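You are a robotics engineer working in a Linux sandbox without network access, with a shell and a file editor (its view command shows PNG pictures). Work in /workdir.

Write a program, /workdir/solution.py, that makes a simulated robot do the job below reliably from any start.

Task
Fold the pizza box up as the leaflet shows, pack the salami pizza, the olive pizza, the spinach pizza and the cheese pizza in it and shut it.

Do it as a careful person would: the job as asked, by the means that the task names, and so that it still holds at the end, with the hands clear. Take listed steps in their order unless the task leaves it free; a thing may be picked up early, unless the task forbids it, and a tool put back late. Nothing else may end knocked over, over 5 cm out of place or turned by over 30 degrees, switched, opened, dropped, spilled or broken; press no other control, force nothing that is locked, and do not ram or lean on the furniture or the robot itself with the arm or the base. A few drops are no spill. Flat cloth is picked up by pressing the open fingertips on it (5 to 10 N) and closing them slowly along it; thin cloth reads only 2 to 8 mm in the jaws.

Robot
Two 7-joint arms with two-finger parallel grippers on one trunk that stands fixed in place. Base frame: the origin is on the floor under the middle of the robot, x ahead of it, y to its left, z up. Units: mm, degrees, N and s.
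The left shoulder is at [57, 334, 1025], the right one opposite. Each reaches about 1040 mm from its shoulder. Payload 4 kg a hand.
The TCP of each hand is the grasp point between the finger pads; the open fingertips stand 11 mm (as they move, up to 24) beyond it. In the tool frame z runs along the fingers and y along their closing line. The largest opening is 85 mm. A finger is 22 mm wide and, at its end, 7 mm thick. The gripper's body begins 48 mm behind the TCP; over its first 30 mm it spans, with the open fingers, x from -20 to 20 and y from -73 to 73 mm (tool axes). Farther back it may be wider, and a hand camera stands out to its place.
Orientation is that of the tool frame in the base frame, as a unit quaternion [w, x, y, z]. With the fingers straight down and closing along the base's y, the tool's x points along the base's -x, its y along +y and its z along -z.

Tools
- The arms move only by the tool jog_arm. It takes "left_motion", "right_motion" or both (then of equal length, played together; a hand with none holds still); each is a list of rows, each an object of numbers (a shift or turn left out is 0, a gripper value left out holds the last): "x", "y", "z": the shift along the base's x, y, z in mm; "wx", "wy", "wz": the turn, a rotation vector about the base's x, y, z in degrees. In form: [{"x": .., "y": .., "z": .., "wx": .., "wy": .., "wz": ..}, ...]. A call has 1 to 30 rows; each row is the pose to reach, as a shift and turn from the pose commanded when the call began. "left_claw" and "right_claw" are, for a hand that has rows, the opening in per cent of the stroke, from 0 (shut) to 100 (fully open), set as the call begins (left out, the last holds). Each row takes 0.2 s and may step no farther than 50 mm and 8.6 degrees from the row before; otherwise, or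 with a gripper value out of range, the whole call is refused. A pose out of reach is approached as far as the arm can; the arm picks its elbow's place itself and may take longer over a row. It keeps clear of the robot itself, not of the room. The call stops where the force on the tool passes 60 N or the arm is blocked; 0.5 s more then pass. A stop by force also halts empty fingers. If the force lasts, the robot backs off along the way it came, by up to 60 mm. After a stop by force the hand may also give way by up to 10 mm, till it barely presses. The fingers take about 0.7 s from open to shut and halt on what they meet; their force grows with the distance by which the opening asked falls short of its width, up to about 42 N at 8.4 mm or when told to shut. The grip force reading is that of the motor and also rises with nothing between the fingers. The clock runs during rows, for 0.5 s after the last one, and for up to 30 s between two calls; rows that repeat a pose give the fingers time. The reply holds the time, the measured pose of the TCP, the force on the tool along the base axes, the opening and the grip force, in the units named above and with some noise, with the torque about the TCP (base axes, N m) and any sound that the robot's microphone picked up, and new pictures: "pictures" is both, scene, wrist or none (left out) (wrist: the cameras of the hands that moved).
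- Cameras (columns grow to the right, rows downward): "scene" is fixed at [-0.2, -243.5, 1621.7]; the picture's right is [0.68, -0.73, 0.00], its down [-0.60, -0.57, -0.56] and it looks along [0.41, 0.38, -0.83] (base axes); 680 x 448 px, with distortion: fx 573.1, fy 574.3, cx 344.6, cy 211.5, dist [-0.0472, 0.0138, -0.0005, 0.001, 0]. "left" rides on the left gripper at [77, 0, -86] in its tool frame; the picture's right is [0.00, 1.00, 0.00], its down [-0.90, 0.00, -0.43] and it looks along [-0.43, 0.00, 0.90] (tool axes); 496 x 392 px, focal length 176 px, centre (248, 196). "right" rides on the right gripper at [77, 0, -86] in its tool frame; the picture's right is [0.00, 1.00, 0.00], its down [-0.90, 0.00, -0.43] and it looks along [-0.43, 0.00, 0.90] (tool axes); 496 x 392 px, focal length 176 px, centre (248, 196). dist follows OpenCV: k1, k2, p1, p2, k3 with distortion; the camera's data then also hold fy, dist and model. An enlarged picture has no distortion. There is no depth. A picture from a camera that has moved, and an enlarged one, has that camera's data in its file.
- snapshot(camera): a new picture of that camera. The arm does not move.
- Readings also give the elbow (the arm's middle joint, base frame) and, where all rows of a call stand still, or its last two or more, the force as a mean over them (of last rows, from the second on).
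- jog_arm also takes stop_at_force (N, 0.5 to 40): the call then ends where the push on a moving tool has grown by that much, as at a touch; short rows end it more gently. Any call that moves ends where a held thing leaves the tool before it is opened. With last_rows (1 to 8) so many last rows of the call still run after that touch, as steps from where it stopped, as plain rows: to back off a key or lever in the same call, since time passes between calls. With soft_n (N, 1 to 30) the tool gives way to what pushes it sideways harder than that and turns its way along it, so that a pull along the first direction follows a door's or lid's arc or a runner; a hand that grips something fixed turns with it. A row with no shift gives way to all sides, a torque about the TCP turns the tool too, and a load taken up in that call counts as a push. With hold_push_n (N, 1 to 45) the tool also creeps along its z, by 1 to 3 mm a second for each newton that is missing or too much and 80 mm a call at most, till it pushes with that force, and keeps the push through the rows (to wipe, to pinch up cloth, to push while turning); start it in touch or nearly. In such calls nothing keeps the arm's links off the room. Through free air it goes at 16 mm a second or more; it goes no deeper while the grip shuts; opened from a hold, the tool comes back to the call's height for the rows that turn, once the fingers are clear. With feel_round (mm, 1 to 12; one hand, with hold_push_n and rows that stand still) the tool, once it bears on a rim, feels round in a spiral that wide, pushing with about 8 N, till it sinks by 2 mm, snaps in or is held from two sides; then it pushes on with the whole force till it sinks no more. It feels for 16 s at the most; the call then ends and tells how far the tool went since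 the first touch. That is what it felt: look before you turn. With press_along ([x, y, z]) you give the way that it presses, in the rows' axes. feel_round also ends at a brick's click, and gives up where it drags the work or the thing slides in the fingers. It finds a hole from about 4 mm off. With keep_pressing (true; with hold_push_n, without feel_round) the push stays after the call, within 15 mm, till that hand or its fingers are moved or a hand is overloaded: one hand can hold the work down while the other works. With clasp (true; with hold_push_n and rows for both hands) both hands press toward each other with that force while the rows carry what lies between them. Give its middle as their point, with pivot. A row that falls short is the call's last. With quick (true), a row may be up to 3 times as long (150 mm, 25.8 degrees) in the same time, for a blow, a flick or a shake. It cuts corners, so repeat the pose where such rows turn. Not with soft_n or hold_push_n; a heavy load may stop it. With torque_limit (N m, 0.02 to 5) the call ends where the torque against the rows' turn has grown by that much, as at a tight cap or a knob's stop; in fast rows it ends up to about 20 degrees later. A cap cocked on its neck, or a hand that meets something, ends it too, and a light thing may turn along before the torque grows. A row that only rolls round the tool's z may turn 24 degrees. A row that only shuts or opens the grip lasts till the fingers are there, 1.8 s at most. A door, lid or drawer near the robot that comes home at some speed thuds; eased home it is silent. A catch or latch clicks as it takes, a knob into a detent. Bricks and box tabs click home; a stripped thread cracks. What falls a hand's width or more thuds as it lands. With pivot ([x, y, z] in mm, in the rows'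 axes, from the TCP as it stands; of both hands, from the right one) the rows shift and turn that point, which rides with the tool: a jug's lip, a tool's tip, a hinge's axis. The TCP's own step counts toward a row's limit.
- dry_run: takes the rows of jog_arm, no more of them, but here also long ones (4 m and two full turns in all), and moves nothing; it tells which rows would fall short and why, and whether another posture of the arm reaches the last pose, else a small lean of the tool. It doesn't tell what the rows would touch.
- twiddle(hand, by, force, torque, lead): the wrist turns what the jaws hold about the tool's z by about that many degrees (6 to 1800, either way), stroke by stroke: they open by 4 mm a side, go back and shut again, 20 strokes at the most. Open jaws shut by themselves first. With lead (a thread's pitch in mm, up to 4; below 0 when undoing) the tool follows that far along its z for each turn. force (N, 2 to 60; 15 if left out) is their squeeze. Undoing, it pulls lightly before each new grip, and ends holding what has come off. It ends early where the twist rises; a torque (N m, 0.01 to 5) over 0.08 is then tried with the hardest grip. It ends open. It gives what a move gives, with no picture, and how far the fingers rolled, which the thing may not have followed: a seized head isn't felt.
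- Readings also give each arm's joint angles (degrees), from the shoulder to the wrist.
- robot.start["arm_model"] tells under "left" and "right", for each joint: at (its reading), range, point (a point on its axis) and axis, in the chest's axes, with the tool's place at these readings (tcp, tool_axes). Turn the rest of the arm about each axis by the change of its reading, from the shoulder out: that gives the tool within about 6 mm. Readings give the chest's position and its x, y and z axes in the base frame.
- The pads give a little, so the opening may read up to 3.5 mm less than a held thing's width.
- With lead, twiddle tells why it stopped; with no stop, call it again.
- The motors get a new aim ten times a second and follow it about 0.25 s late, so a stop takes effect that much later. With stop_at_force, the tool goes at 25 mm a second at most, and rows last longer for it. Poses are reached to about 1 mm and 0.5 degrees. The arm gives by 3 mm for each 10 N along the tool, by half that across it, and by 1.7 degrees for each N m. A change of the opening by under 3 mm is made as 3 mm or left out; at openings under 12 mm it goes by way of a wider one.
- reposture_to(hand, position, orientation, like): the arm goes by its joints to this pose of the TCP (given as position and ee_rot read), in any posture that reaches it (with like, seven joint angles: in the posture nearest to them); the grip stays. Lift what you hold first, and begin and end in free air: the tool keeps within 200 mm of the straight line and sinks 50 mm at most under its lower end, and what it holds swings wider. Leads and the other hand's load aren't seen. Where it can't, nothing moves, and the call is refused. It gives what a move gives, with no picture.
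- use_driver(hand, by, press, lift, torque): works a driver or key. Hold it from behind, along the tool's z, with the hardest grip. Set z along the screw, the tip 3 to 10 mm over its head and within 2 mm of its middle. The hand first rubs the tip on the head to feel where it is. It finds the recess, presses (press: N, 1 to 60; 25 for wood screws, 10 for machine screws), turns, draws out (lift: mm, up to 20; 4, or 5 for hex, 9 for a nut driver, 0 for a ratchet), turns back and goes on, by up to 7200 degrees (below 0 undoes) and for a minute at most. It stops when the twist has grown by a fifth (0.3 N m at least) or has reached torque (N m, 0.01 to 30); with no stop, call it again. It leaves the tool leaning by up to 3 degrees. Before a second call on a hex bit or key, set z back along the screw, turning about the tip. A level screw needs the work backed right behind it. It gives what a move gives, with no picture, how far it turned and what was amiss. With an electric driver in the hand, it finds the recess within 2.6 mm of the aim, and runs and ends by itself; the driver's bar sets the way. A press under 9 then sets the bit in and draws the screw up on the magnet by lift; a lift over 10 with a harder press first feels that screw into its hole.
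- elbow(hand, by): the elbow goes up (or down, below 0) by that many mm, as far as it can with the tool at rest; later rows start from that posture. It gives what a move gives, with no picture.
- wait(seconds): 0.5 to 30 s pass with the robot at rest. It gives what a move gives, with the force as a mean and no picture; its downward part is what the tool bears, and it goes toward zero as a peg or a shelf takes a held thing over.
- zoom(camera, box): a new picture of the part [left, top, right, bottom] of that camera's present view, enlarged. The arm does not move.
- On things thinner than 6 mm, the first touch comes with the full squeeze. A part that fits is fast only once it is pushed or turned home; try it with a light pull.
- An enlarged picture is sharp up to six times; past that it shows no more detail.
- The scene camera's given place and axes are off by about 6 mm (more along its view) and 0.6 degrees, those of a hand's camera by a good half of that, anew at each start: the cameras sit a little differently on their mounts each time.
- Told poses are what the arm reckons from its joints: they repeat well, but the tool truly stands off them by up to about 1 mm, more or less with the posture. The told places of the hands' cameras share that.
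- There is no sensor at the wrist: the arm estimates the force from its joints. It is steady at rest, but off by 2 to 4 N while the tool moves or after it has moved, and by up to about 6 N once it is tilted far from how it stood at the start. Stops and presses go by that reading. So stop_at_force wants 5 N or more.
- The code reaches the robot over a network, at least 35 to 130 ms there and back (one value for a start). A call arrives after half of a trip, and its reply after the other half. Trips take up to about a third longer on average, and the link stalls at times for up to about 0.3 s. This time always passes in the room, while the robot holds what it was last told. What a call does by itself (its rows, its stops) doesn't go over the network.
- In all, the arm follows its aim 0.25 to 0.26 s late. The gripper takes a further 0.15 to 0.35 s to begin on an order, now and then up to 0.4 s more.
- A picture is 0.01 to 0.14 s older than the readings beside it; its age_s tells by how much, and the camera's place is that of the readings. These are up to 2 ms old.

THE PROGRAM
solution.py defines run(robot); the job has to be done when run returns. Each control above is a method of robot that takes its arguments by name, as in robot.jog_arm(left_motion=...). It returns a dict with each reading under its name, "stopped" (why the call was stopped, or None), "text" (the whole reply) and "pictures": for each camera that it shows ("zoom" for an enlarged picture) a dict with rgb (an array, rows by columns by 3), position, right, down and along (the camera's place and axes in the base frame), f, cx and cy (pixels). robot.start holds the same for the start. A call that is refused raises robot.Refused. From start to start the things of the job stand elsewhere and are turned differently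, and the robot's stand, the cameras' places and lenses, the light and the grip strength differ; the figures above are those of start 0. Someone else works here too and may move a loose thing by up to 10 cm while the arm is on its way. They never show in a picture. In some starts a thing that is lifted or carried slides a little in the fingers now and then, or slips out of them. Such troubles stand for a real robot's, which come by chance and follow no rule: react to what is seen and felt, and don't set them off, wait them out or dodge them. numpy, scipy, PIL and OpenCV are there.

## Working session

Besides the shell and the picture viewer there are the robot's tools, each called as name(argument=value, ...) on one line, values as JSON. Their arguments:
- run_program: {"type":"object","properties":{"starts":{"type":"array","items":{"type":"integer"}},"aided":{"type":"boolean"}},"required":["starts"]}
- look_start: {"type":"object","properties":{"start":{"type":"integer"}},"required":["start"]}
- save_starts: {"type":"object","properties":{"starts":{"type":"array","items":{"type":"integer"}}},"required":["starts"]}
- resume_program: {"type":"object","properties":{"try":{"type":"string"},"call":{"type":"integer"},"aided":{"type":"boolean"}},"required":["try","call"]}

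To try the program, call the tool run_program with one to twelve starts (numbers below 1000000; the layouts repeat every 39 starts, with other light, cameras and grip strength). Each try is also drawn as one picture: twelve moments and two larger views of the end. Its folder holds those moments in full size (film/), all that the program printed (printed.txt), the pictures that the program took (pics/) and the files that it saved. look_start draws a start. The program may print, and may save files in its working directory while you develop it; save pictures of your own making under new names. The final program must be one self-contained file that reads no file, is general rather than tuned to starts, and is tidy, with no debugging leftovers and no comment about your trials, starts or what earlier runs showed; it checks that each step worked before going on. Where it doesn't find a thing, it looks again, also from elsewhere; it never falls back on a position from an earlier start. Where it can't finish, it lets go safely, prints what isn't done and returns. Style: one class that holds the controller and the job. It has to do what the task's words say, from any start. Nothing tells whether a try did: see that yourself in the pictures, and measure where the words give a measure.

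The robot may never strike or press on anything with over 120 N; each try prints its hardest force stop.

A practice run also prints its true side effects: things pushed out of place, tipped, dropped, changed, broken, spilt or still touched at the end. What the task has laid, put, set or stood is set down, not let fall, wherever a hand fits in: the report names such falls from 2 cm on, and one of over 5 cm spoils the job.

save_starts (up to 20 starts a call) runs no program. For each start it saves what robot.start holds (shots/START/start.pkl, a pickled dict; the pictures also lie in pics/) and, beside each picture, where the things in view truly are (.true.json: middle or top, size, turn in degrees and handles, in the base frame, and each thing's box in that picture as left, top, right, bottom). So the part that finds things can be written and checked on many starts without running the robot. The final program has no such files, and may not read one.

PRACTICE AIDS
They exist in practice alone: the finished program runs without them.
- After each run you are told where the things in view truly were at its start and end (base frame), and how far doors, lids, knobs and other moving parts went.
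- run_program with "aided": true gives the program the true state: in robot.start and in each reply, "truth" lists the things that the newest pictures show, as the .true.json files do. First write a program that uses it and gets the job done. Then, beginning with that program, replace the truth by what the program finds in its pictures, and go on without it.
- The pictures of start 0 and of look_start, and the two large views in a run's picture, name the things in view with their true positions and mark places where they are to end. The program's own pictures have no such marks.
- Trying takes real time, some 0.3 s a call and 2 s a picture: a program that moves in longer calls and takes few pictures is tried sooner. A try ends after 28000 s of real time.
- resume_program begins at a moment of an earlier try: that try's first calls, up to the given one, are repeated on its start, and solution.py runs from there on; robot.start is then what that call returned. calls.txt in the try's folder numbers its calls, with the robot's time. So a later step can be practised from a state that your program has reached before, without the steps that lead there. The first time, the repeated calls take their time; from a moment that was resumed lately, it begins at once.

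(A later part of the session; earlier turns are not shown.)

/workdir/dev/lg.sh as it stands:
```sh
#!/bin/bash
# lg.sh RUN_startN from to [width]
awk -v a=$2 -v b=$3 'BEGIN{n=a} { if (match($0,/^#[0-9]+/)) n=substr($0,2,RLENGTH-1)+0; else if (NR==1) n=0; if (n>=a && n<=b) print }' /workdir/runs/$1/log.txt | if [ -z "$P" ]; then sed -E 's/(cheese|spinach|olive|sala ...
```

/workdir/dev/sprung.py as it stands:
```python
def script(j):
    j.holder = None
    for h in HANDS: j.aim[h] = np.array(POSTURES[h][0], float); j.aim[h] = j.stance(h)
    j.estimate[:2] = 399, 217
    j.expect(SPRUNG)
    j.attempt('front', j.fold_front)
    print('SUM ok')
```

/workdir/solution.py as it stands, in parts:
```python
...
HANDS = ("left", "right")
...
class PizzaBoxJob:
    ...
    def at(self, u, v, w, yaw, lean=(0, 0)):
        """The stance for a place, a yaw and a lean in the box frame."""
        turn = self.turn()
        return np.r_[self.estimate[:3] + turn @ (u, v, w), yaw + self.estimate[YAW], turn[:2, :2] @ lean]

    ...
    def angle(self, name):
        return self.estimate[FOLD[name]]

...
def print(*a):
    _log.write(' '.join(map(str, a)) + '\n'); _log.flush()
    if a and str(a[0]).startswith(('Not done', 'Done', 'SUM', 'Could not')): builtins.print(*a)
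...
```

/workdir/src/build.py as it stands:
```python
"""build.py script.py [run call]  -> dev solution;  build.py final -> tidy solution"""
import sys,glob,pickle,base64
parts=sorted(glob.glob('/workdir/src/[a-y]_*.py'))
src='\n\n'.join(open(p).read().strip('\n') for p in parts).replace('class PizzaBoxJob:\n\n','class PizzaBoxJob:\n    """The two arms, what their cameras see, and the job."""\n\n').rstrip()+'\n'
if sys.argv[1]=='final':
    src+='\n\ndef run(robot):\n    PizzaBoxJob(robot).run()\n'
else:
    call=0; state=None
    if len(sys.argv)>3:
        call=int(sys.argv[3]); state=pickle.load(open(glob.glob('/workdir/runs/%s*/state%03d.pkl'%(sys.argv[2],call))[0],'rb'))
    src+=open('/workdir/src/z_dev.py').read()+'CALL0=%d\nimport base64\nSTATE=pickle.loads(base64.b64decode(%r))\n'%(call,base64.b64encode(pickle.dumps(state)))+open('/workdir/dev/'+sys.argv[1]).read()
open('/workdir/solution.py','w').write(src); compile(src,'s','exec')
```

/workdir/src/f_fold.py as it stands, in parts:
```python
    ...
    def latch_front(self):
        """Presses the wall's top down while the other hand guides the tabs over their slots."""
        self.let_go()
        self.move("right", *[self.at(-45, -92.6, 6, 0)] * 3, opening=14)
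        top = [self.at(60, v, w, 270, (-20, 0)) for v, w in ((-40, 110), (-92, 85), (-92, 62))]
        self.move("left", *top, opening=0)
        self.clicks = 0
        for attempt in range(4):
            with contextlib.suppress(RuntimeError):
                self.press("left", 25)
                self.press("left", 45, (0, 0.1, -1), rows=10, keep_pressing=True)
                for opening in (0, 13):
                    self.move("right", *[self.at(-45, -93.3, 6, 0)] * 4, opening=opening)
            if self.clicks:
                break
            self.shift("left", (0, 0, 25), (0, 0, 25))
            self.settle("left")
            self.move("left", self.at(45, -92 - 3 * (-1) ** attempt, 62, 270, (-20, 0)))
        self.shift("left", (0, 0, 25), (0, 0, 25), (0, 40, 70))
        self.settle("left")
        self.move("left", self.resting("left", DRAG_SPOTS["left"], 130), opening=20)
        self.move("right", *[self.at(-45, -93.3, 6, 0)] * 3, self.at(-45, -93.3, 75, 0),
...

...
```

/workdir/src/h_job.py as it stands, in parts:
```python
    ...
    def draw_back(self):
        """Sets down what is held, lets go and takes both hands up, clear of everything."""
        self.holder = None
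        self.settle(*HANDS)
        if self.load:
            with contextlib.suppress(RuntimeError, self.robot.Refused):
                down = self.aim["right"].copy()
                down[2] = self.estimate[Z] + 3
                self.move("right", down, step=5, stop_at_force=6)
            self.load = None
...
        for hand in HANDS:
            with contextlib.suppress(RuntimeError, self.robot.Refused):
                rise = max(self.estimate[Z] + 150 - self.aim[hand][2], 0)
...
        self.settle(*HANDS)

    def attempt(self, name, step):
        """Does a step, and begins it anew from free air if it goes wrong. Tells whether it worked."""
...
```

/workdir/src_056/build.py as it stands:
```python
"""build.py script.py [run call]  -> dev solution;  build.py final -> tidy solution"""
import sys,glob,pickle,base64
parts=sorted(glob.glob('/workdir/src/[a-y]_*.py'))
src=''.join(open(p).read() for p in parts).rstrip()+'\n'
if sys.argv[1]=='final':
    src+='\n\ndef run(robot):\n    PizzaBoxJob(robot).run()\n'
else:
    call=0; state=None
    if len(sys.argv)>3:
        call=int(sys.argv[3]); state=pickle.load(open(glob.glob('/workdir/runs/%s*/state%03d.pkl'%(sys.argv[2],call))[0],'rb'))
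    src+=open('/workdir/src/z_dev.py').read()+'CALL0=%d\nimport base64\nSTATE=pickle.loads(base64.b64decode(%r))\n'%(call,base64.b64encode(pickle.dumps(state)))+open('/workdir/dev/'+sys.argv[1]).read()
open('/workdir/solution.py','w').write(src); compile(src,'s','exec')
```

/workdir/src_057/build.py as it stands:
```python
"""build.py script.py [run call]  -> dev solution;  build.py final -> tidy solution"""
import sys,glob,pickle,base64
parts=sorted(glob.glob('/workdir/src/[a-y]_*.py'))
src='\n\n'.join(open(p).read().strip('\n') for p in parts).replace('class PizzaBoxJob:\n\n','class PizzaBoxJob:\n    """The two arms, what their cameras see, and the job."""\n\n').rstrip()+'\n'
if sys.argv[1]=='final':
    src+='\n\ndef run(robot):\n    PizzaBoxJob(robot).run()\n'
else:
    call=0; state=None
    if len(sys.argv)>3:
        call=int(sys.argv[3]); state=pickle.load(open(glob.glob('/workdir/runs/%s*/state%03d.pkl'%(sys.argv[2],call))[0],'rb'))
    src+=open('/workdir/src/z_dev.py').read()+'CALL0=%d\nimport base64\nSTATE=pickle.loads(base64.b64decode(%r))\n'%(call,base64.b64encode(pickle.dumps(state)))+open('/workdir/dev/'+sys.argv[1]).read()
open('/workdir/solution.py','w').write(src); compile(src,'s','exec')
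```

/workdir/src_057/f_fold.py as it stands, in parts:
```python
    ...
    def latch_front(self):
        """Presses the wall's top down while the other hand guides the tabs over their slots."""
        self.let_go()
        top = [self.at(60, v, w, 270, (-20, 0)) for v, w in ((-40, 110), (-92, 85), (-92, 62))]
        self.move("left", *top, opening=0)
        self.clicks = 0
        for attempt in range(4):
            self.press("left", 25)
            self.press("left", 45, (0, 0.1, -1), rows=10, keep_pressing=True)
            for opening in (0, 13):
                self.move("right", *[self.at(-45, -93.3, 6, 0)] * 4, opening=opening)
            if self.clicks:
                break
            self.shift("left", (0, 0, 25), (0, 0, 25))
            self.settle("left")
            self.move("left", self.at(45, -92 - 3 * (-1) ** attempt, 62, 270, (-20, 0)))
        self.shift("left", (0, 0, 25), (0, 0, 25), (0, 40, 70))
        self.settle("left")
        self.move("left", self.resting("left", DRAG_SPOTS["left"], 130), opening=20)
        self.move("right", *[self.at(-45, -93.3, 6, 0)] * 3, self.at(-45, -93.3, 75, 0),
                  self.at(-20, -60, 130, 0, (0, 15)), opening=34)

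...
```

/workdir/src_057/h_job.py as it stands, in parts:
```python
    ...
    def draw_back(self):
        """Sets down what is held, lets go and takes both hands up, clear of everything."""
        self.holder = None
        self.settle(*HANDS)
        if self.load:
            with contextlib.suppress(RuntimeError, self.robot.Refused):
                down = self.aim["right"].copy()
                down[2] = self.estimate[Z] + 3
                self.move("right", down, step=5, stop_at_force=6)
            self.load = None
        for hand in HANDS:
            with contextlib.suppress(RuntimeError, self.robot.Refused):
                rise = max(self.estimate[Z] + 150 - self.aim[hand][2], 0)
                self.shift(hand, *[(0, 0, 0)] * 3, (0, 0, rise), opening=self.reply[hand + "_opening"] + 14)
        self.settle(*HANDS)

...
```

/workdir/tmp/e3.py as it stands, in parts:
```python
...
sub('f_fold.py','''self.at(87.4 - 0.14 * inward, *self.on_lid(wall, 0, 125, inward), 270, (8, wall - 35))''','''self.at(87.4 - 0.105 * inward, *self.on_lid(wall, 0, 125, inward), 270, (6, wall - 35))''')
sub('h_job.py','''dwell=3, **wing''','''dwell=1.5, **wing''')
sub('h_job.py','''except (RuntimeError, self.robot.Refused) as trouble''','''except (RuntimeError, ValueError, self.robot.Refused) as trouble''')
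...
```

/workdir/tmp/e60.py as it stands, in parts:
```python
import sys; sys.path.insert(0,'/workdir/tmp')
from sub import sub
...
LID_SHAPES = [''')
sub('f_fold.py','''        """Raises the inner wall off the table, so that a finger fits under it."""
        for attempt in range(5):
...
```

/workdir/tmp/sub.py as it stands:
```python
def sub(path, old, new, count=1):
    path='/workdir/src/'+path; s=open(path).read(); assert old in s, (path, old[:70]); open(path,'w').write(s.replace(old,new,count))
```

```bash
cd /workdir && dev/lg.sh $(ls runs | tail -1) 198 330 140 | grep -v "hold \|take_post" | cut -c1-140
```

```text
 T: Nback_ear=94 Fback_ear=93 Fside=83 Nside=84 inner_wall=30 Nfront_ear=93 Ffront_ear=93 wall_top=3
 E#201 R [0.99] [inner wall 35] [395.5 213.9 740.3 -0.6] err [0.5 -0.1] far back ear 95(93), wall top 0(3), inner wall 35(30)
#202 342s roll_front R [-44.9 -240.9 59.4 0.] F[0.7 2.6 -0.6] o42.4 g0 
#203 348s roll_front R [-43.9 -85.4 22.9 -0.1 -0. 3.4] F[1.4 1.2 5.6] o42.9 g1 
 T: Nfront_ear=90 inner_wall=120 wall_top=14 front_wall=90 Nside=86 Fside=85 Ffront_ear=90
#204 351s roll_front R [-43.5 -85.6 12.3 0.1] F[-0.1 1. 3.5] o25.6 g2 stopped in row 7 (right hand): LEFT
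 T: inner_wall=124 wall_top=31 Nside=87 Fside=87
#205 352s roll_front R [-44.3 -85.9 8.8 0.] F[1.1 3.8 5.4] o25.6 g4 
 T: inner_wall=125
#206 352s weak L [-0.8 21. 39.1 270.6 0.4 -29.9] F[-0. 1.2 -1.8] o19.5 g0 stopped in row 3 (left hand): LEFT
 T: pizza box [395, 212, 742] y-1.0 t0
#207 354s weak L [0.1 25.1 123. 270.5 0.2 -29.9] F[-1.4 -0.8 -1.7] o19.5 g0 
#209 356s weak R [-45.2 -93.1 5.6 0.1] F[-0.2 2.2 1.5] o17.9 g21 
 T: pizza box [395, 210, 744] y-1.0 t1 wall_top=42 back_wall=-1
#210 358s weak L [59.8 -92.2 61.6 270.1 -20.3 0.3] F[0.4 1.4 -2.] o0.0 g35 
 T: pizza box [395, 212, 742] y-1.0 t0 inner_wall=122 wall_top=52 back_wall=0
#211 360s weak L [59.9 -92. 53.5 270.1 -20.4 0.2] F[-4.3 4.3 23.1] o0.0 g35 
 T: inner_wall=112 wall_top=64 Nside=88 Fside=88
#212 363s weak L [60. -91.6 52.6 270. -20.5 -0.] F[-8.2 5.7 46.] o0.0 g33 
 T: inner_wall=105 wall_top=70
#213 364s weak L [59.7 -90.8 54.6 270.3 -20.2 0.2] F[0.4 1. 0.2] o0.0 g35 
 T: inner_wall=109 wall_top=67
#215 365s weak L [44.4 -94.1 61.5 269.7 -19.9 -0.1] F[0.2 0.6 -1.2] o0.0 g34 
 T: inner_wall=110 wall_top=66
#216 367s weak L [45. -94.4 52.7 269.7 -20.1 -0.1] F[-4.5 3.2 25.2] o0.0 g34 
 T: inner_wall=106 wall_top=70
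#217 370s weak L [45.2 -94.4 52.4 269.6 -20.2 -0.] F[-7.7 4.3 45.4] o0.0 g33 
#218 371s weak L [44.4 -93.6 54.1 269.7 -19.9 -0.] F[0.4 -1.1 -0.6] o0.0 g34 
 T: inner_wall=107 wall_top=68
#220 372s weak L [44.5 -88.5 61.6 270.3 -20.1 0.1] F[0.8 1.1 -1.2] o0.0 g35 
 T: inner_wall=108 wall_top=67
#221 374s weak L [44.6 -88.5 53. 270.3 -20.4 -0.1] F[-4.9 4. 25.] o0.0 g34 
 T: inner_wall=106 wall_top=70
#222 377s weak L [44.7 -88.6 52.6 270. -20.6 -0.4] F[-9.2 4.8 45.3] o0.0 g33 
#223 378s weak L [44.6 -87.8 54.2 270.3 -20.2 0.2] F[0.6] o0.0 g34 
 T: inner_wall=107 wall_top=69
#225 380s weak L [45.1 -94.1 62. 269.8 -20. 0.3] F[0.4 1.9 -1.8] o0.0 g34 
 T: inner_wall=108 wall_top=67
#226 381s weak L [45.8 -94.8 53. 269.8 -20.3 0.3] F[-4.8 4.6 26.3] o0.0 g35 
 T: inner_wall=106 wall_top=70
#227 384s weak L [46. -94.9 52.7 269.6 -20.4 0.3] F[-8. 5.6 46.4] o0.0 g33 
#228 385s weak L [45.1 -93.7 54.9 269.7 -20.1 0.2] F[0.6 1.6 -1.7] o0.0 g34 
 T: inner_wall=108 wall_top=68
#230 387s weak L [45.2 -89.6 61.5 270.2 -20. 0.] F[1.3 1.3 -2.] o0.0 g35 
#231 389s weak L [45.1 -49.1 131.9 270.2 -20. 0.] F[-0.3 0.6 -3.] o0.0 g35 
 T: wall_top=67
#233 392s weak L [-0.2 239.7 135.2 270. 0.2 -30.2] F[1.2 0.2 -3.2] o20.0 g0 
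 T: inner_wall=109
#234 395s weak R [-19.8 -60.1 130.5 0. 0.2 14.9] F[-1.4 0.1 -1.1] o33.9 g1 
 T: pizza box [415, 231, 828] y0.0 t17 front_wall=86 wall_top=48 inner_wall=95 lid=2
#237 398s fold_front R [-21. -60.1 200.2 0. -0.1 14.9] F[-2.] o33.6 g0 
 T: pizza box [414, 255, 742] y2.0 t0 lid=-0 inner_wall=73 wall_top=40 Nfront_ear=88
#240 402s fold_front R [-58.6 -130.5 240.2 0. 0. 15.1] F[-0.4 0.3 -1.6] o33.6 g0 
 E#242 R [0.0, 0.11, 0.28, 0.27, 0.3, 0.28, 0.4, 0.28, 0.8] [front wall 51] [413.4 256.1 740.3 1.8] err [-0.6 1.1] far back ear 95(92), fron
Could not front: the front wall did not latch.
#244 407s draw_back L [-9.7 198.1 149.7 267.7 -1.2 -29.8] F[0.8 -0.6 -2.4] o33.9 g0 
#245 409s draw_back R [-83.1 -169.8 241.4 -2.3 0.7 15.] F[-0.4] o47.7 g0 
 T: front_wall=51 Nside=86
 E#256 L [0.77] [413.6 255.5 740.3 1.8] err [-0.4 0.5] near side 90(86), far back ear 95(92), wall top 30(40), inner wall 70(73)
#257 439s hover L [0.1 241.2 135.2 270.3 -0.1 -30.3] F[0.8 -0.6 -2.5] o20.0 g0 R [-0.1 9.6 134.5 -89.9 0. 29.9] F[1.9] o19.5 g0 
 E#259 L [0.95] [413.2 256.2 740.3 1.8] err [-0.8 1.2] near side 90(86), far back ear 95(92), wall top 30(40), inner wall 70(73)
#260 441s touch_down L [-0.2 240.2 65.3 269.8 -0.2 -29.8] F[0.8] o20.0 g0 R [-0.1 9.3 66. -89.7 0.2 30.1] F[-0.4 1. 1.2] o19.5 g0 
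#261 445s touch_down L [0.2 240.4 8.3 269.8 -0.2 -29.7] F[-0.5 1.1 -0.3] o20.3 g0 stopped in row 14 (left hand): touch
#262 448s touch_down R [0.2 9.6 8.5 -89.8 0.1 30.] F[-2.2 0.2 3.] o19.5 g0 stopped in row 14 (right hand): touch
#263 449s touch_down L [0.5 239.6 7.7 269.7 -0.2 -29.8] F[-3.5 0. 22.5] o20.8 g2 R [0.4 9.9 8.1 -89.6 0.3 30.4] F[-5.2 -6.6 21.7] o20.0 g2 
#264 452s slide L [3. 250. 7.4 270.3 0.8 -28.5] F[1.4 12.2 21.5] o20.8 g2 R [5.3 16.5 7.9 -89.5 1. 31.5] F[2.6 6.3 17.9] o20.3 g2 
 T: pizza box [398, 218, 741] y-1.0 t0
#265 453s lift_off L [10.5 232.3 126.8 266.6 -1.8 -29.4] F[-0.2 0.3 -2.5] o20.0 g0 R [-3.7 2.7 123.6 -92.9 1.8 30.2] F[0.1 -1.4 -0.7] o19.5 
 T: pizza box [395, 213, 741] y-2.0 t0
 E#267 L [0.86] [395.1 214.1 740.3 -1.5] err [0.1 1.1] near side 90(86), far back ear 95(92), wall top 30(40), inner wall 70(73)
 E#270 L [0.77] [395.7 213.3 740.3 -1.5] err [0.7 0.3] near side 90(86), far back ear 95(92), wall top 30(40), inner wall 70(73)
 E#275 R [0.97, 0.93, 0.97, 0.87] [front wall 51] [396. 213.2 740.3 -1.6] err [-0. 0.2] near side 90(85), far back ear 95(92), wall top 30(4
#276 470s roll_front R [-45.3 -154.6 85.1 -0.2 0.1 45.] F[0.2] o42.4 g0 
#277 474s roll_front R [-45.5 -86. 22.6 0.3 0.3 3.1] F[-1.1 1.7 3.3] o42.9 g0 
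 T: Nfront_ear=89 inner_wall=93 wall_top=45 front_wall=85 Nside=89
#278 476s roll_front R [-45.3 -87.3 5.5 0.] F[-0.7 2.2 1.4] o25.9 g0 
 T: inner_wall=105 front_wall=89 wall_top=56 Nside=87
#279 477s let_go L [0.2 19.4 37.5 270.3 0.2 -29.8] F[0.5 0.7 -4.5] o17.6 g0 stopped in row 3 (left hand): LEFT
 T: pizza box [396, 211, 742] y-1.0 t0 wall_top=55
#280 478s let_go L [0.9 23.8 122.2 270.5 0.3 -29.8] F[-0.5 1.3 -2.8] o20.8 g0 
#282 481s latch_front R [-44.3 -92.4 5.6 0.] F[-0.8 2.2 0.8] o12.5 g2 
 T: pizza box [396, 213, 743] y-2.0 t1 inner_wall=119 front_wall=90 wall_top=57
#283 483s latch_front L [60.1 -92.2 61.3 270.1 -19.9 0.2] F[0. 2.5 -2.] o0.0 g35 
#284 485s latch_front L [60. -92. 54.8 270.2 -19.9 0.2] F[-0.1 2. -0.8] o0.0 g35 stopped in row 4 (right hand): LEFT
 T: pizza box [396, 212, 742] y-1.0 t0 inner_wall=109 wall_top=63
#285 486s latch_front L [60.5 -92. 54. 270.2 -19.9 0.2] F[-1.2 3.4 5.7] o0.0 g35 
 T: inner_wall=112
#286 488s latch_front L [60.5 -92. 52.6 269.8 -20.2 -0.3] F[-9.7 4.7 45.5] o0.0 g33 
 T: inner_wall=105 wall_top=70 Nside=88
#287 490s latch_front R [-44.9 -93.9 5.2 -0.1] F[-0.7 0.1 1.6] o9.1 g38 heard: click, click
 T: inner_wall=98 wall_top=82
#288 492s latch_front R [-44.5 -93.5 5.5 -0.1] F[-1.3 0.1 1.] o13.1 g0 
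 T: inner_wall=90 wall_top=90 Fside=89
#289 494s latch_front L [60. -49.7 97.7 270.1 -19.9 -0.1] F[1.2 1.3 -0.8] o0.0 g35 
 T: wall_top=89
#291 498s latch_front L [0.7 239.4 134.8 269.8 -0.1 -29.8] F[1.1 0. -3.1] o20.0 g0 
#292 501s latch_front R [-20.2 -60.3 128. -0.1 0.3 14.9] F[-0.8 1.5 1.6] o33.9 g0 
 E#294 R [0.82] [front wall 89] [396.9 214.8 740.3 -1.8] err [-0.1 0.8] far back ear 95(92)
SUM True
real time 231.69359350204468 cpu 5.509536812
```

```bash
cd /workdir
cat > tmp/e61.py <<'E'
import sys; sys.path.insert(0,'/workdir/tmp')
from sub import sub
sub('f_fold.py','''                  self.at(-20, -60, 130, 0, (0, 15)), opening=34)''','''                  self.at(-20, -60, 130, 0, (0, 15)), opening=34 if self.clicks else 85)''')
sub('h_job.py','''        for hand in HANDS:
            with contextlib.suppress(RuntimeError, self.robot.Refused):
                rise =''','''        wider = 70 if 25 < self.angle("front wall") < 80 else 14  # an unlatched wall springs open between the fingers
        for hand in HANDS:
            with contextlib.suppress(RuntimeError, self.robot.Refused):
                rise =''')
sub('h_job.py','''opening=self.reply[hand + "_opening"] + 14)''','''opening=self.reply[hand + "_opening"] + wider)''')
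E
python3 tmp/e61.py && diff src_057/h_job.py src/h_job.py; sed -n '/def lift_front/,/def on_lid/p' src/f_fold.py | grep -v '^$' | sed -n '1,20p;48,100p'; cat > dev/nolatch.py <<'E'
def script(j):
    move, latch = j.move, j.latch_front
    def weak(hand, *way, **k):
        if hand == 'right' and k.get('opening') in (0, 13): return False
        return move(hand, *way, **k)
    def broken(hand, *way, **k):
        r = move(hand, *way, **k)
        if hand == 'right' and k.get('opening') == 14: raise RuntimeError('test stop')
        return r
    kinds = [broken, weak, move]
    def latch_once():
        j.move = kinds.pop(0)
        try: latch()
        finally: j.move = move
    j.mark = lambda: None
    j.state = lambda: None
    j.latch_front = latch_once
    print('SUM', j.attempt('front', j.fold_front))
E
python3 src/build.py nolatch.py 060_start2015 198
```

```text
119a120
>         wider = 70 if 25 < self.angle("front wall") < 80 else 14  # an unlatched wall springs open between the fingers
123c124
<                 self.shift(hand, *[(0, 0, 0)] * 3, (0, 0, rise), opening=self.reply[hand + "_opening"] + 14)
---
>                 self.shift(hand, *[(0, 0, 0)] * 3, (0, 0, rise), opening=self.reply[hand + "_opening"] + wider)
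    def lift_front(self, spot):
        """Raises the inner wall off the table, so that a finger fits under it."""
        for attempt in range(5):
            self.hold("left", spot, (0, -210, 110, 0), (0, -1))
            if self.angle("front wall") > 25:
                self.locate("right", "front wall", shapes=FRONT_SHAPES)
            if self.angle("front wall") <= 25:
                self.locate("right", "inner wall")
            if not self.holds("left", spot):
                continue
            if self.angle("inner wall") > 18:
                return
            self.lift_edge("right", np.array([0, -148]), np.array([0, -1]), 49, 0, (0, 0),
                           start=0, to=66, force=EDGE_FORCES[attempt % 3])
            self.expect(FLAT)
        raise RuntimeError("the front wall could not be lifted")
    def roll_front(self):
        """Pushes the front wall up and rolls the inner wall over it. Ends with the fingers astride both.
        A wall that has sprung back from a roll is pushed up by the outer finger, while the inner one passes over it.
        """
        self.move("left", *top, opening=0)
        self.clicks = 0
        for attempt in range(4):
            with contextlib.suppress(RuntimeError):
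                self.press("left", 25)
                self.press("left", 45, (0, 0.1, -1), rows=10, keep_pressing=True)
                for opening in (0, 13):
                    self.move("right", *[self.at(-45, -93.3, 6, 0)] * 4, opening=opening)
            if self.clicks:
                break
            self.shift("left", (0, 0, 25), (0, 0, 25))
            self.settle("left")
            self.move("left", self.at(45, -92 - 3 * (-1) ** attempt, 62, 270, (-20, 0)))
        self.shift("left", (0, 0, 25), (0, 0, 25), (0, 40, 70))
        self.settle("left")
        self.move("left", self.resting("left", DRAG_SPOTS["left"], 130), opening=20)
        self.move("right", *[self.at(-45, -93.3, 6, 0)] * 3, self.at(-45, -93.3, 75, 0),
                  self.at(-20, -60, 130, 0, (0, 15)), opening=34 if self.clicks else 85)
    def fold_front(self):
        """Steps 4 and 5 of the leaflet: the front wall, and the inner wall with its tabs."""
        self.lift_front((0, 35))
        if self.angle("front wall") < 80:
            self.roll_front()
            self.latch_front()
        self.expect({"near side": 89.5, "far side": 89.5, "near front ear": 90, "far front ear": 90, **LATCHED})
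        self.locate("right", "front wall")
        if self.angle("front wall") < 80:
            self.expect(SPRUNG)
            raise RuntimeError("the front wall did not latch")
    @staticmethod
    def on_lid(wall, crease, along, inward):
```

resume_program(try="060_start2015", call=198, aided=true)

```text
start 2015: the program ran to its end; ended at 528 s after 101 calls; force stops 0; side effects: none; picture: runs/066_start2015/film.png
truly, at the start (base frame, mm): pizza box middle [373.0, 162.0, 741.0], turned 2.0 degrees; salami pizza middle [424.0, -106.0, 760.0], turned 92.0 degrees; pizza box inside top [373.0, 164.0, 743.0], turned 2.0 degrees; olive pizza middle [432.0, -190.0, 760.0], turned 94.0 degrees; spinach pizza middle [311.0, -116.0, 760.0], turned 96.0 degrees; cheese pizza middle [318.0, -200.0, 760.0], turned 98.0 degrees; pizza box right side middle [488.0, 167.0, 741.0], turned to 0.0 degrees (shut 90.0, open 0.0); green shaker lid middle [670.0, -100.0, 820.0], turned -90.0 degrees; pizza box back wall middle [368.0, 283.0, 741.0], turned to -0.0 degrees (shut 90.0, open 0.0); pizza box right back ear middle [484.0, 287.0, 741.0], turned to 0.0 degrees (shut 90.0, open 0.0); serving board middle [371.0, -153.0, 745.0], turned 95.0 degrees; pizza box front wall middle [378.0, 41.0, 741.0], turned to -0.0 degrees (shut 90.0, open 0.0); pizza box right front ear middle [493.0, 44.0, 741.0], turned to -0.0 degrees (shut 90.0, open 0.0); leaflet middle [696.0, 183.0, 873.0], turned -92.0 degrees; pizza box wall top middle [379.0, 14.0, 741.0], turned to -0.0 degrees (shut 90.0, open 0.0); pizza box left side middle [257.0, 158.0, 741.0], turned to 0.0 degrees (shut 90.0, open 0.0)
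truly, at the end (base frame, mm): pizza box middle [398.0, 205.0, 742.0], turned -1.0 degrees; salami pizza middle [424.0, -106.0, 760.0], turned 92.0 degrees; pizza box inside top [398.0, 206.0, 743.0], turned -1.0 degrees; olive pizza middle [432.0, -190.0, 760.0], turned 94.0 degrees; spinach pizza middle [311.0, -116.0, 760.0], turned 96.0 degrees; cheese pizza middle [318.0, -200.0, 760.0], turned 98.0 degrees; pizza box wall top middle [397.0, 111.0, 790.0], turned to 89.1 degrees (shut 90.0, open 0.0); pizza box inner wall middle [397.0, 115.0, 766.0], turned to 90.0 degrees (shut 90.0, open 0.0); pizza box front wall middle [397.0, 108.0, 766.0], turned to 89.4 degrees (shut 90.0, open 0.0); pizza box left front ear middle [334.0, 112.0, 766.0], turned to 89.6 degrees (shut 90.0, open 0.0); pizza box lid middle [401.0, 441.0, 741.0], turned to 0.0 degrees (shut 90.0, open 0.0); pizza box right front ear middle [460.0, 110.0, 766.0], turned to 89.6 degrees (shut 90.0, open 0.0); pizza box left side middle [306.0, 206.0, 766.0], turned to 89.2 degrees (shut 90.0, open 0.0); pizza box lid flap middle [403.0, 552.0, 742.0], turned to 0.1 degrees (shut 90.0, open 0.0); pizza box right side middle [490.0, 203.0, 766.0], turned to 89.2 degrees (shut 90.0, open 0.0); pizza box left lid wing middle [296.0, 446.0, 742.0], turned to 0.1 degrees (shut 90.0, open 0.0)
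truly, parts that move: pizza box right side turns from 90 (shut) to 0 (open) degrees: 0 at the start, 0 to 89.2 on the way, 89.2 at the end; pizza box back wall turns from 90 (shut) to 0 (open) degrees: -0 at the start, -1.3 to 0.7 on the way, -0 at the end; pizza box right back ear turns from 90 (shut) to 0 (open) degrees: 0 at the start, 0 to 92.8 on the way, 92.5 at the end; pizza box front wall turns from 90 (shut) to 0 (open) degrees: -0 at the start, -0 to 90.5 on the way, 89.4 at the end; pizza box right front ear turns from 90 (shut) to 0 (open) degrees: -0 at the start, -0 to 93 on the way, 89.6 at the end; pizza box wall top turns from 90 (shut) to 0 (open) degrees: -0 at the start, -0 to 90.5 on the way, 89.1 at the end; pizza box left side turns from 90 (shut) to 0 (open) degrees: 0 at the start, 0 to 89.2 on the way, 89.2 at the end; pizza box left back ear turns from 90 (shut) to 0 (open) degrees: 93.7 at the start, 93.4 to 93.7 on the way, 93.4 at the end
Could not front: test stop.
Could not front: the front wall did not latch.
SUM True
```

```bash
cd /workdir && dev/lg.sh $(ls runs | tail -1) 198 400 110 | grep "pizza box \[\|Could\|SUM\|click\|\[front wall\|draw_back"
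```

```text
 T: pizza box [394, 212, 746] y-1.0 t1 wall_top=47 back_wall=-1
Could not front: test stop.
 T: pizza box [395, 212, 743] y-1.0 t1 inner_wall=123 wall_top=50 Fside=88 back_wall=1
#211 361s draw_back L [0.6 26. 149.9 270.6 0.5 -29.8] F[0.9 -1.3 -2.5] o85.1 g0 
#212 365s draw_back R [-45.3 -91.6 148.6 0.1] F[-0.1 1.5 -0.1] o83.5 g0 
 T: pizza box [395, 212, 742] y-1.0 t0 inner_wall=74 wall_top=26 Nfront_ear=89 front_wall=52 Nside=86
 E#228 R [0.96, 0.94, 0.96, 0.77] [front wall 52] [395. 211.5 740.3 -0.9] err [0. 0.5] far side 84(88), near f
 T: pizza box [394, 210, 744] y-1.0 t0 Nfront_ear=90 inner_wall=122 front_wall=90 wall_top=51 back_wall=-1
 T: pizza box [396, 205, 742] y0.0 t0 inner_wall=74 wall_top=40 Nfront_ear=88 front_wall=52 Nside=86
 E#262 R [0.89] [front wall 47] [393.8 205.9 740.3 -0.9] err [-2.2 0.9] near side 90(86), far back ear 95(93),
Could not front: the front wall did not latch.
#264 459s draw_back L [1.3 246.2 150.4 270.1 0. -29.9] F[1.5 -1.4 -2.6] o85.1 g0 
#265 461s draw_back R [-17.7 -54.2 150.5 0.3 0.1 14.9] F[-1.4 1.9 -2.7] o85.1 g0 
 E#281 R [0.95, 0.94, 0.95, 0.0] [front wall 52] [396.4 204.9 740.3 -0.5] err [0.4 -0.1] near side 90(86), far
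 T: pizza box [397, 204, 742] y0.0 t1 inner_wall=117 front_wall=90
 T: pizza box [397, 204, 742] y0.0 t0 back_wall=0
#293 520s latch_front R [-44.5 -93.1 6.3 -0.1] F[-1.3 2. -0.4] o13.1 g0 heard: click, click
 E#299 R [0.88] [front wall 89] [398. 205.7 740.3 -0.8] err [0. 0.7] far back ear 95(92)
SUM True
```

```bash
cd /workdir && python3 - <<'E'
import sys; sys.path.insert(0,'/workdir/tmp')
from sub import sub
sub('f_fold.py','''"""Raises the inner wall off the table, so that a finger fits under it."""''','''"""Raises the inner wall off the table, so that a finger fits under it, unless a roll has left it raised."""''')
E
cp -r src src_066 && python3 src/build.py final && awk 'length>120' solution.py | wc -l && grep -c "open(\|truth\|pickle" solution.py; tail -3 solution.py; md5sum solution.py
```

```text
0
0

def run(robot):
    PizzaBoxJob(robot).run()
6919d03d43455bc54a0fd8ba18e64456  solution.py
```

run_program(starts=[2024,2025,2026,2027,2028,2029,2030,2031,2032,2033,2034,2054])

```text
start 2024: the program ran to its end; ended at 772 s after 489 calls; force stops 0; side effects: none; picture: runs/067_start2024/film.png
truly, at the start (base frame, mm): pizza box middle [373.0, 263.0, 741.0], turned -18.0 degrees; salami pizza middle [372.0, -69.0, 760.0], turned -100.0 degrees; pizza box inside top [374.0, 265.0, 743.0], turned -18.0 degrees; olive pizza middle [381.0, 15.0, 760.0], turned -98.0 degrees; spinach pizza middle [485.0, -82.0, 760.0], turned -96.0 degrees; cheese pizza middle [495.0, 2.0, 760.0], turned -94.0 degrees; pizza box back wall middle [411.0, 378.0, 741.0], turned to -0.0 degrees (shut 90.0, open 0.0); pizza box right back ear middle [520.0, 341.0, 741.0], turned to 0.0 degrees (shut 90.0, open 0.0); pizza box right lid wing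 middle [549.0, 458.0, 741.0], turned to 0.0 degrees (shut 90.0, open 0.0); pizza box lid middle [447.0, 488.0, 741.0], turned to 0.0 degrees (shut 90.0, open 0.0); serving board middle [433.0, -33.0, 745.0], turned -97.0 degrees; leaflet middle [719.0, 273.0, 873.0], turned -88.0 degrees; pizza box left lid wing middle [348.0, 524.0, 741.0], turned to 0.0 degrees (shut 90.0, open 0.0); pizza box left back ear middle [301.0, 413.0, 741.0], turned to 0.0 degrees (shut 90.0, open 0.0); pizza box right side middle [483.0, 227.0, 741.0], turned to 0.0 degrees (shut 90.0, open 0.0); green shaker lid middle [670.0, 0.0, 820.0], turned -90.0 degrees
truly, at the end (base frame, mm): pizza box middle [383.0, 190.0, 741.0], turned 2.0 degrees; pizza box inside top [382.0, 192.0, 743.0], turned 2.0 degrees; spinach pizza middle [349.0, 153.0, 753.0], turned -178.0 degrees; cheese pizza middle [417.0, 155.0, 753.0], turned -178.0 degrees; pizza box wall top middle [386.0, 97.0, 790.0], turned to 88.7 degrees (shut 90.0, open 0.0); pizza box front wall middle [386.0, 93.0, 766.0], turned to 89.4 degrees (shut 90.0, open 0.0); pizza box inner wall middle [386.0, 100.0, 766.0], turned to 90.5 degrees (shut 90.0, open 0.0); pizza box lid flap middle [386.0, 105.0, 763.0], turned to 85.2 degrees (shut 90.0, open 0.0); pizza box left side middle [291.0, 186.0, 766.0], turned to 89.6 degrees (shut 90.0, open 0.0); pizza box left lid wing middle [297.0, 191.0, 767.0], turned to 95.2 degrees (shut 90.0, open 0.0); pizza box lid middle [382.0, 197.0, 786.0], turned to 94.5 degrees (shut 90.0, open 0.0); serving board middle [433.0, -33.0, 745.0], turned -97.0 degrees; pizza box right lid wing middle [468.0, 198.0, 767.0], turned to 95.4 degrees (shut 90.0, open 0.0); pizza box back wall middle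 [379.0, 288.0, 766.0], turned to 87.5 degrees (shut 90.0, open 0.0); pizza box right side middle [474.0, 194.0, 766.0], turned to 89.6 degrees (shut 90.0, open 0.0); pizza box left back ear middle [314.0, 281.0, 766.0], turned to 89.6 degrees (shut 90.0, open 0.0)
truly, parts that move: pizza box back wall turns from 90 (shut) to 0 (open) degrees: -0 at the start, -1.5 to 90.6 on the way, 87.5 at the end; pizza box right back ear turns from 90 (shut) to 0 (open) degrees: 0 at the start, -16.7 to 172 on the way, 90.8 at the end; pizza box right lid wing turns from 90 (shut) to 0 (open) degrees: 0 at the start, 0 to 163.6 on the way, 95.4 at the end; pizza box lid turns from 90 (shut) to 0 (open) degrees: 0 at the start, -1.1 to 94.6 on the way, 94.5 at the end; pizza box left lid wing turns from 90 (shut) to 0 (open) degrees: 0 at the start, 0 to 172 on the way, 95.2 at the end; pizza box left back ear turns from 90 (shut) to 0 (open) degrees: 0 at the start, -21.8 to 172 on the way, 89.6 at the end; pizza box right side turns from 90 (shut) to 0 (open) degrees: 0 at the start, 0 to 142 on the way, 89.6 at the end; pizza box left side turns from 90 (shut) to 0 (open) degrees: 0 at the start, 0 to 143.9 on the way, 89.6 at the end
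Done: the box is folded, packed and shut.

start 2025: the program ran to its end; ended at 776 s after 497 calls; force stops 0; side effects: none; picture: runs/067_start2025/film.png
truly, at the start (base frame, mm): pizza box middle [567.0, 264.0, 741.0], turned 2.0 degrees; salami pizza middle [542.0, -86.0, 760.0], turned -84.0 degrees; pizza box inside top [566.0, 266.0, 743.0], turned 2.0 degrees; olive pizza middle [529.0, -3.0, 760.0], turned -82.0 degrees; spinach pizza middle [655.0, -68.0, 760.0], turned -80.0 degrees; cheese pizza middle [642.0, 15.0, 760.0], turned -78.0 degrees; serving board middle [592.0, -36.0, 745.0], turned -81.0 degrees; pizza box left side middle [451.0, 259.0, 741.0], turned to 0.0 degrees (shut 90.0, open 0.0); green shaker lid middle [770.0, 0.0, 820.0], turned -90.0 degrees; pizza box left back ear middle [446.0, 380.0, 741.0], turned to 0.0 degrees (shut 90.0, open 0.0); pizza box inner wall middle [574.0, 89.0, 741.0], turned to 0.0 degrees (shut 90.0, open 0.0); pizza box back wall middle [562.0, 385.0, 741.0], turned to -0.0 degrees (shut 90.0, open 0.0); oregano shaker middle [770.0, 0.0, 776.0], turned -90.0 degrees; pizza box left front ear middle [456.0, 137.0, 741.0], turned to -0.0 degrees (shut 90.0, open 0.0); pizza box wall top middle [573.0, 116.0, 741.0], turned to -0.0 degrees (shut 90.0, open 0.0); pizza box front wall middle [571.0, 143.0, 741.0], turned to -0.0 degrees (shut 90.0, open 0.0)
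truly, at the end (base frame, mm): pizza box middle [488.0, 176.0, 741.0], turned -1.0 degrees; salami pizza middle [453.0, 220.0, 753.0], turned 179.0 degrees; pizza box inside top [488.0, 178.0, 743.0], turned -1.0 degrees; olive pizza middle [522.0, 219.0, 753.0], turned 179.0 degrees; spinach pizza middle [451.0, 143.0, 753.0], turned 179.0 degrees; cheese pizza middle [521.0, 140.0, 753.0], turned 179.0 degrees; pizza box wall top middle [486.0, 82.0, 790.0], turned to 89.1 degrees (shut 90.0, open 0.0); pizza box front wall middle [486.0, 79.0, 766.0], turned to 89.4 degrees (shut 90.0, open 0.0); pizza box inner wall middle [486.0, 86.0, 766.0], turned to 90.1 degrees (shut 90.0, open 0.0); pizza box lid flap middle [486.0, 91.0, 763.0], turned to 85.4 degrees (shut 90.0, open 0.0); pizza box left side middle [396.0, 178.0, 766.0], turned to 89.6 degrees (shut 90.0, open 0.0); pizza box left lid wing middle [402.0, 182.0, 767.0], turned to 92.8 degrees (shut 90.0, open 0.0); pizza box lid middle [488.0, 183.0, 786.0], turned to 94.3 degrees (shut 90.0, open 0.0); serving board middle [592.0, -36.0, 745.0], turned -81.0 degrees; pizza box right lid wing middle [573.0, 179.0, 767.0], turned to 95.3 degrees (shut 90.0, open 0.0); pizza box back wall middle [490.0, 273.0, 766.0], turned to 87.7 degrees (shut 90.0, open 0.0)
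truly, parts that move: pizza box left side turns from 90 (shut) to 0 (open) degrees: 0 at the start, 0 to 144.4 on the way, 89.6 at the end; pizza box left back ear turns from 90 (shut) to 0 (open) degrees: 0 at the start, -23.2 to 171.3 on the way, 91.3 at the end; pizza box inner wall turns from 90 (shut) to 0 (open) degrees: 0 at the start, 0 to 127.2 on the way, 90.1 at the end; pizza box back wall turns from 90 (shut) to 0 (open) degrees: -0 at the start, -1.2 to 90.6 on the way, 87.7 at the end; pizza box left front ear turns from 90 (shut) to 0 (open) degrees: -0 at the start, -23.2 to 172 on the way, 89.6 at the end; pizza box wall top turns from 90 (shut) to 0 (open) degrees: -0 at the start, -0.1 to 90.8 on the way, 89.1 at the end; pizza box front wall turns from 90 (shut) to 0 (open) degrees: -0 at the start, -0 to 90.5 on the way, 89.4 at the end; pizza box right front ear turns from 90 (shut) to 0 (open) degrees: -0 at the start, -14.4 to 172 on the way, 89.6 at the end
Done: the box is folded, packed and shut.

start 2026: the program ran to its end; ended at 829 s after 510 calls; force stops 0; side effects: none; picture: runs/067_start2026/film.png
truly, at the start (base frame, mm): pizza box middle [403.0, 212.0, 741.0], turned 11.0 degrees; salami pizza middle [421.0, -150.0, 760.0], turned -87.0 degrees; pizza box inside top [402.0, 214.0, 743.0], turned 11.0 degrees; olive pizza middle [412.0, -66.0, 760.0], turned -85.0 degrees; spinach pizza middle [535.0, -137.0, 760.0], turned -83.0 degrees; cheese pizza middle [526.0, -54.0, 760.0], turned -81.0 degrees; leaflet middle [684.0, 385.0, 873.0], turned -89.0 degrees; pizza box right back ear middle [492.0, 353.0, 741.0], turned to 0.0 degrees (shut 90.0, open 0.0); pizza box right side middle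 [516.0, 235.0, 741.0], turned to 0.0 degrees (shut 90.0, open 0.0); serving board middle [474.0, -102.0, 745.0], turned -84.0 degrees; green shaker lid middle [670.0, -50.0, 820.0], turned -90.0 degrees; pizza box back wall middle [379.0, 330.0, 741.0], turned to -0.0 degrees (shut 90.0, open 0.0); pizza box right lid wing middle [459.0, 468.0, 741.0], turned to 0.0 degrees (shut 90.0, open 0.0); oregano shaker middle [670.0, -50.0, 776.0], turned -90.0 degrees; pizza box right front ear middle [540.0, 115.0, 741.0], turned to -0.0 degrees (shut 90.0, open 0.0); pizza box lid middle [356.0, 444.0, 741.0], turned to 0.0 degrees (shut 90.0, open 0.0)
truly, at the end (base frame, mm): pizza box middle [381.0, 106.0, 741.0], turned 0.0 degrees; salami pizza middle [346.0, 148.0, 753.0], turned -180.0 degrees; pizza box inside top [381.0, 107.0, 743.0], turned 0.0 degrees; olive pizza middle [419.0, 148.0, 753.0], turned 180.0 degrees; spinach pizza middle [347.0, 71.0, 753.0], turned -180.0 degrees; cheese pizza middle [419.0, 70.0, 753.0], turned 180.0 degrees; pizza box wall top middle [381.0, 12.0, 790.0], turned to 89.1 degrees (shut 90.0, open 0.0); pizza box front wall middle [381.0, 9.0, 766.0], turned to 89.4 degrees (shut 90.0, open 0.0); pizza box inner wall middle [381.0, 16.0, 766.0], turned to 90.1 degrees (shut 90.0, open 0.0); pizza box lid flap middle [381.0, 21.0, 763.0], turned to 85.3 degrees (shut 90.0, open 0.0); pizza box left side middle [290.0, 106.0, 766.0], turned to 89.6 degrees (shut 90.0, open 0.0); pizza box left lid wing middle [296.0, 110.0, 767.0], turned to 96.5 degrees (shut 90.0, open 0.0); pizza box lid middle [381.0, 113.0, 786.0], turned to 94.4 degrees (shut 90.0, open 0.0); serving board middle [474.0, -102.0, 745.0], turned -84.0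 degrees; pizza box right lid wing middle [467.0, 110.0, 767.0], turned to 94.9 degrees (shut 90.0, open 0.0); pizza box back wall middle [381.0, 203.0, 766.0], turned to 87.6 degrees (shut 90.0, open 0.0)
truly, parts that move: pizza box right back ear turns from 90 (shut) to 0 (open) degrees: 0 at the start, -16.8 to 172 on the way, 92 at the end; pizza box right side turns from 90 (shut) to 0 (open) degrees: 0 at the start, 0 to 142 on the way, 89.6 at the end; pizza box back wall turns from 90 (shut) to 0 (open) degrees: -0 at the start, -1.5 to 90.6 on the way, 87.6 at the end; pizza box right lid wing turns from 90 (shut) to 0 (open) degrees: 0 at the start, 0 to 163.7 on the way, 94.9 at the end; pizza box right front ear turns from 90 (shut) to 0 (open) degrees: -0 at the start, -16.8 to 172 on the way, 89.6 at the end; pizza box lid turns from 90 (shut) to 0 (open) degrees: 0 at the start, -1.1 to 94.4 on the way, 94.4 at the end; pizza box left back ear turns from 90 (shut) to 0 (open) degrees: 0 at the start, -27.9 to 172 on the way, 92.8 at the end; pizza box left side turns from 90 (shut) to 0 (open) degrees: 0 at the start, 0 to 146.4 on the way, 89.6 at the end
Done: the box is folded, packed and shut.

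start 2027: the program ran to its end; ended at 788 s after 497 calls; force stops 0; side effects: none; picture: runs/067_start2027/film.png
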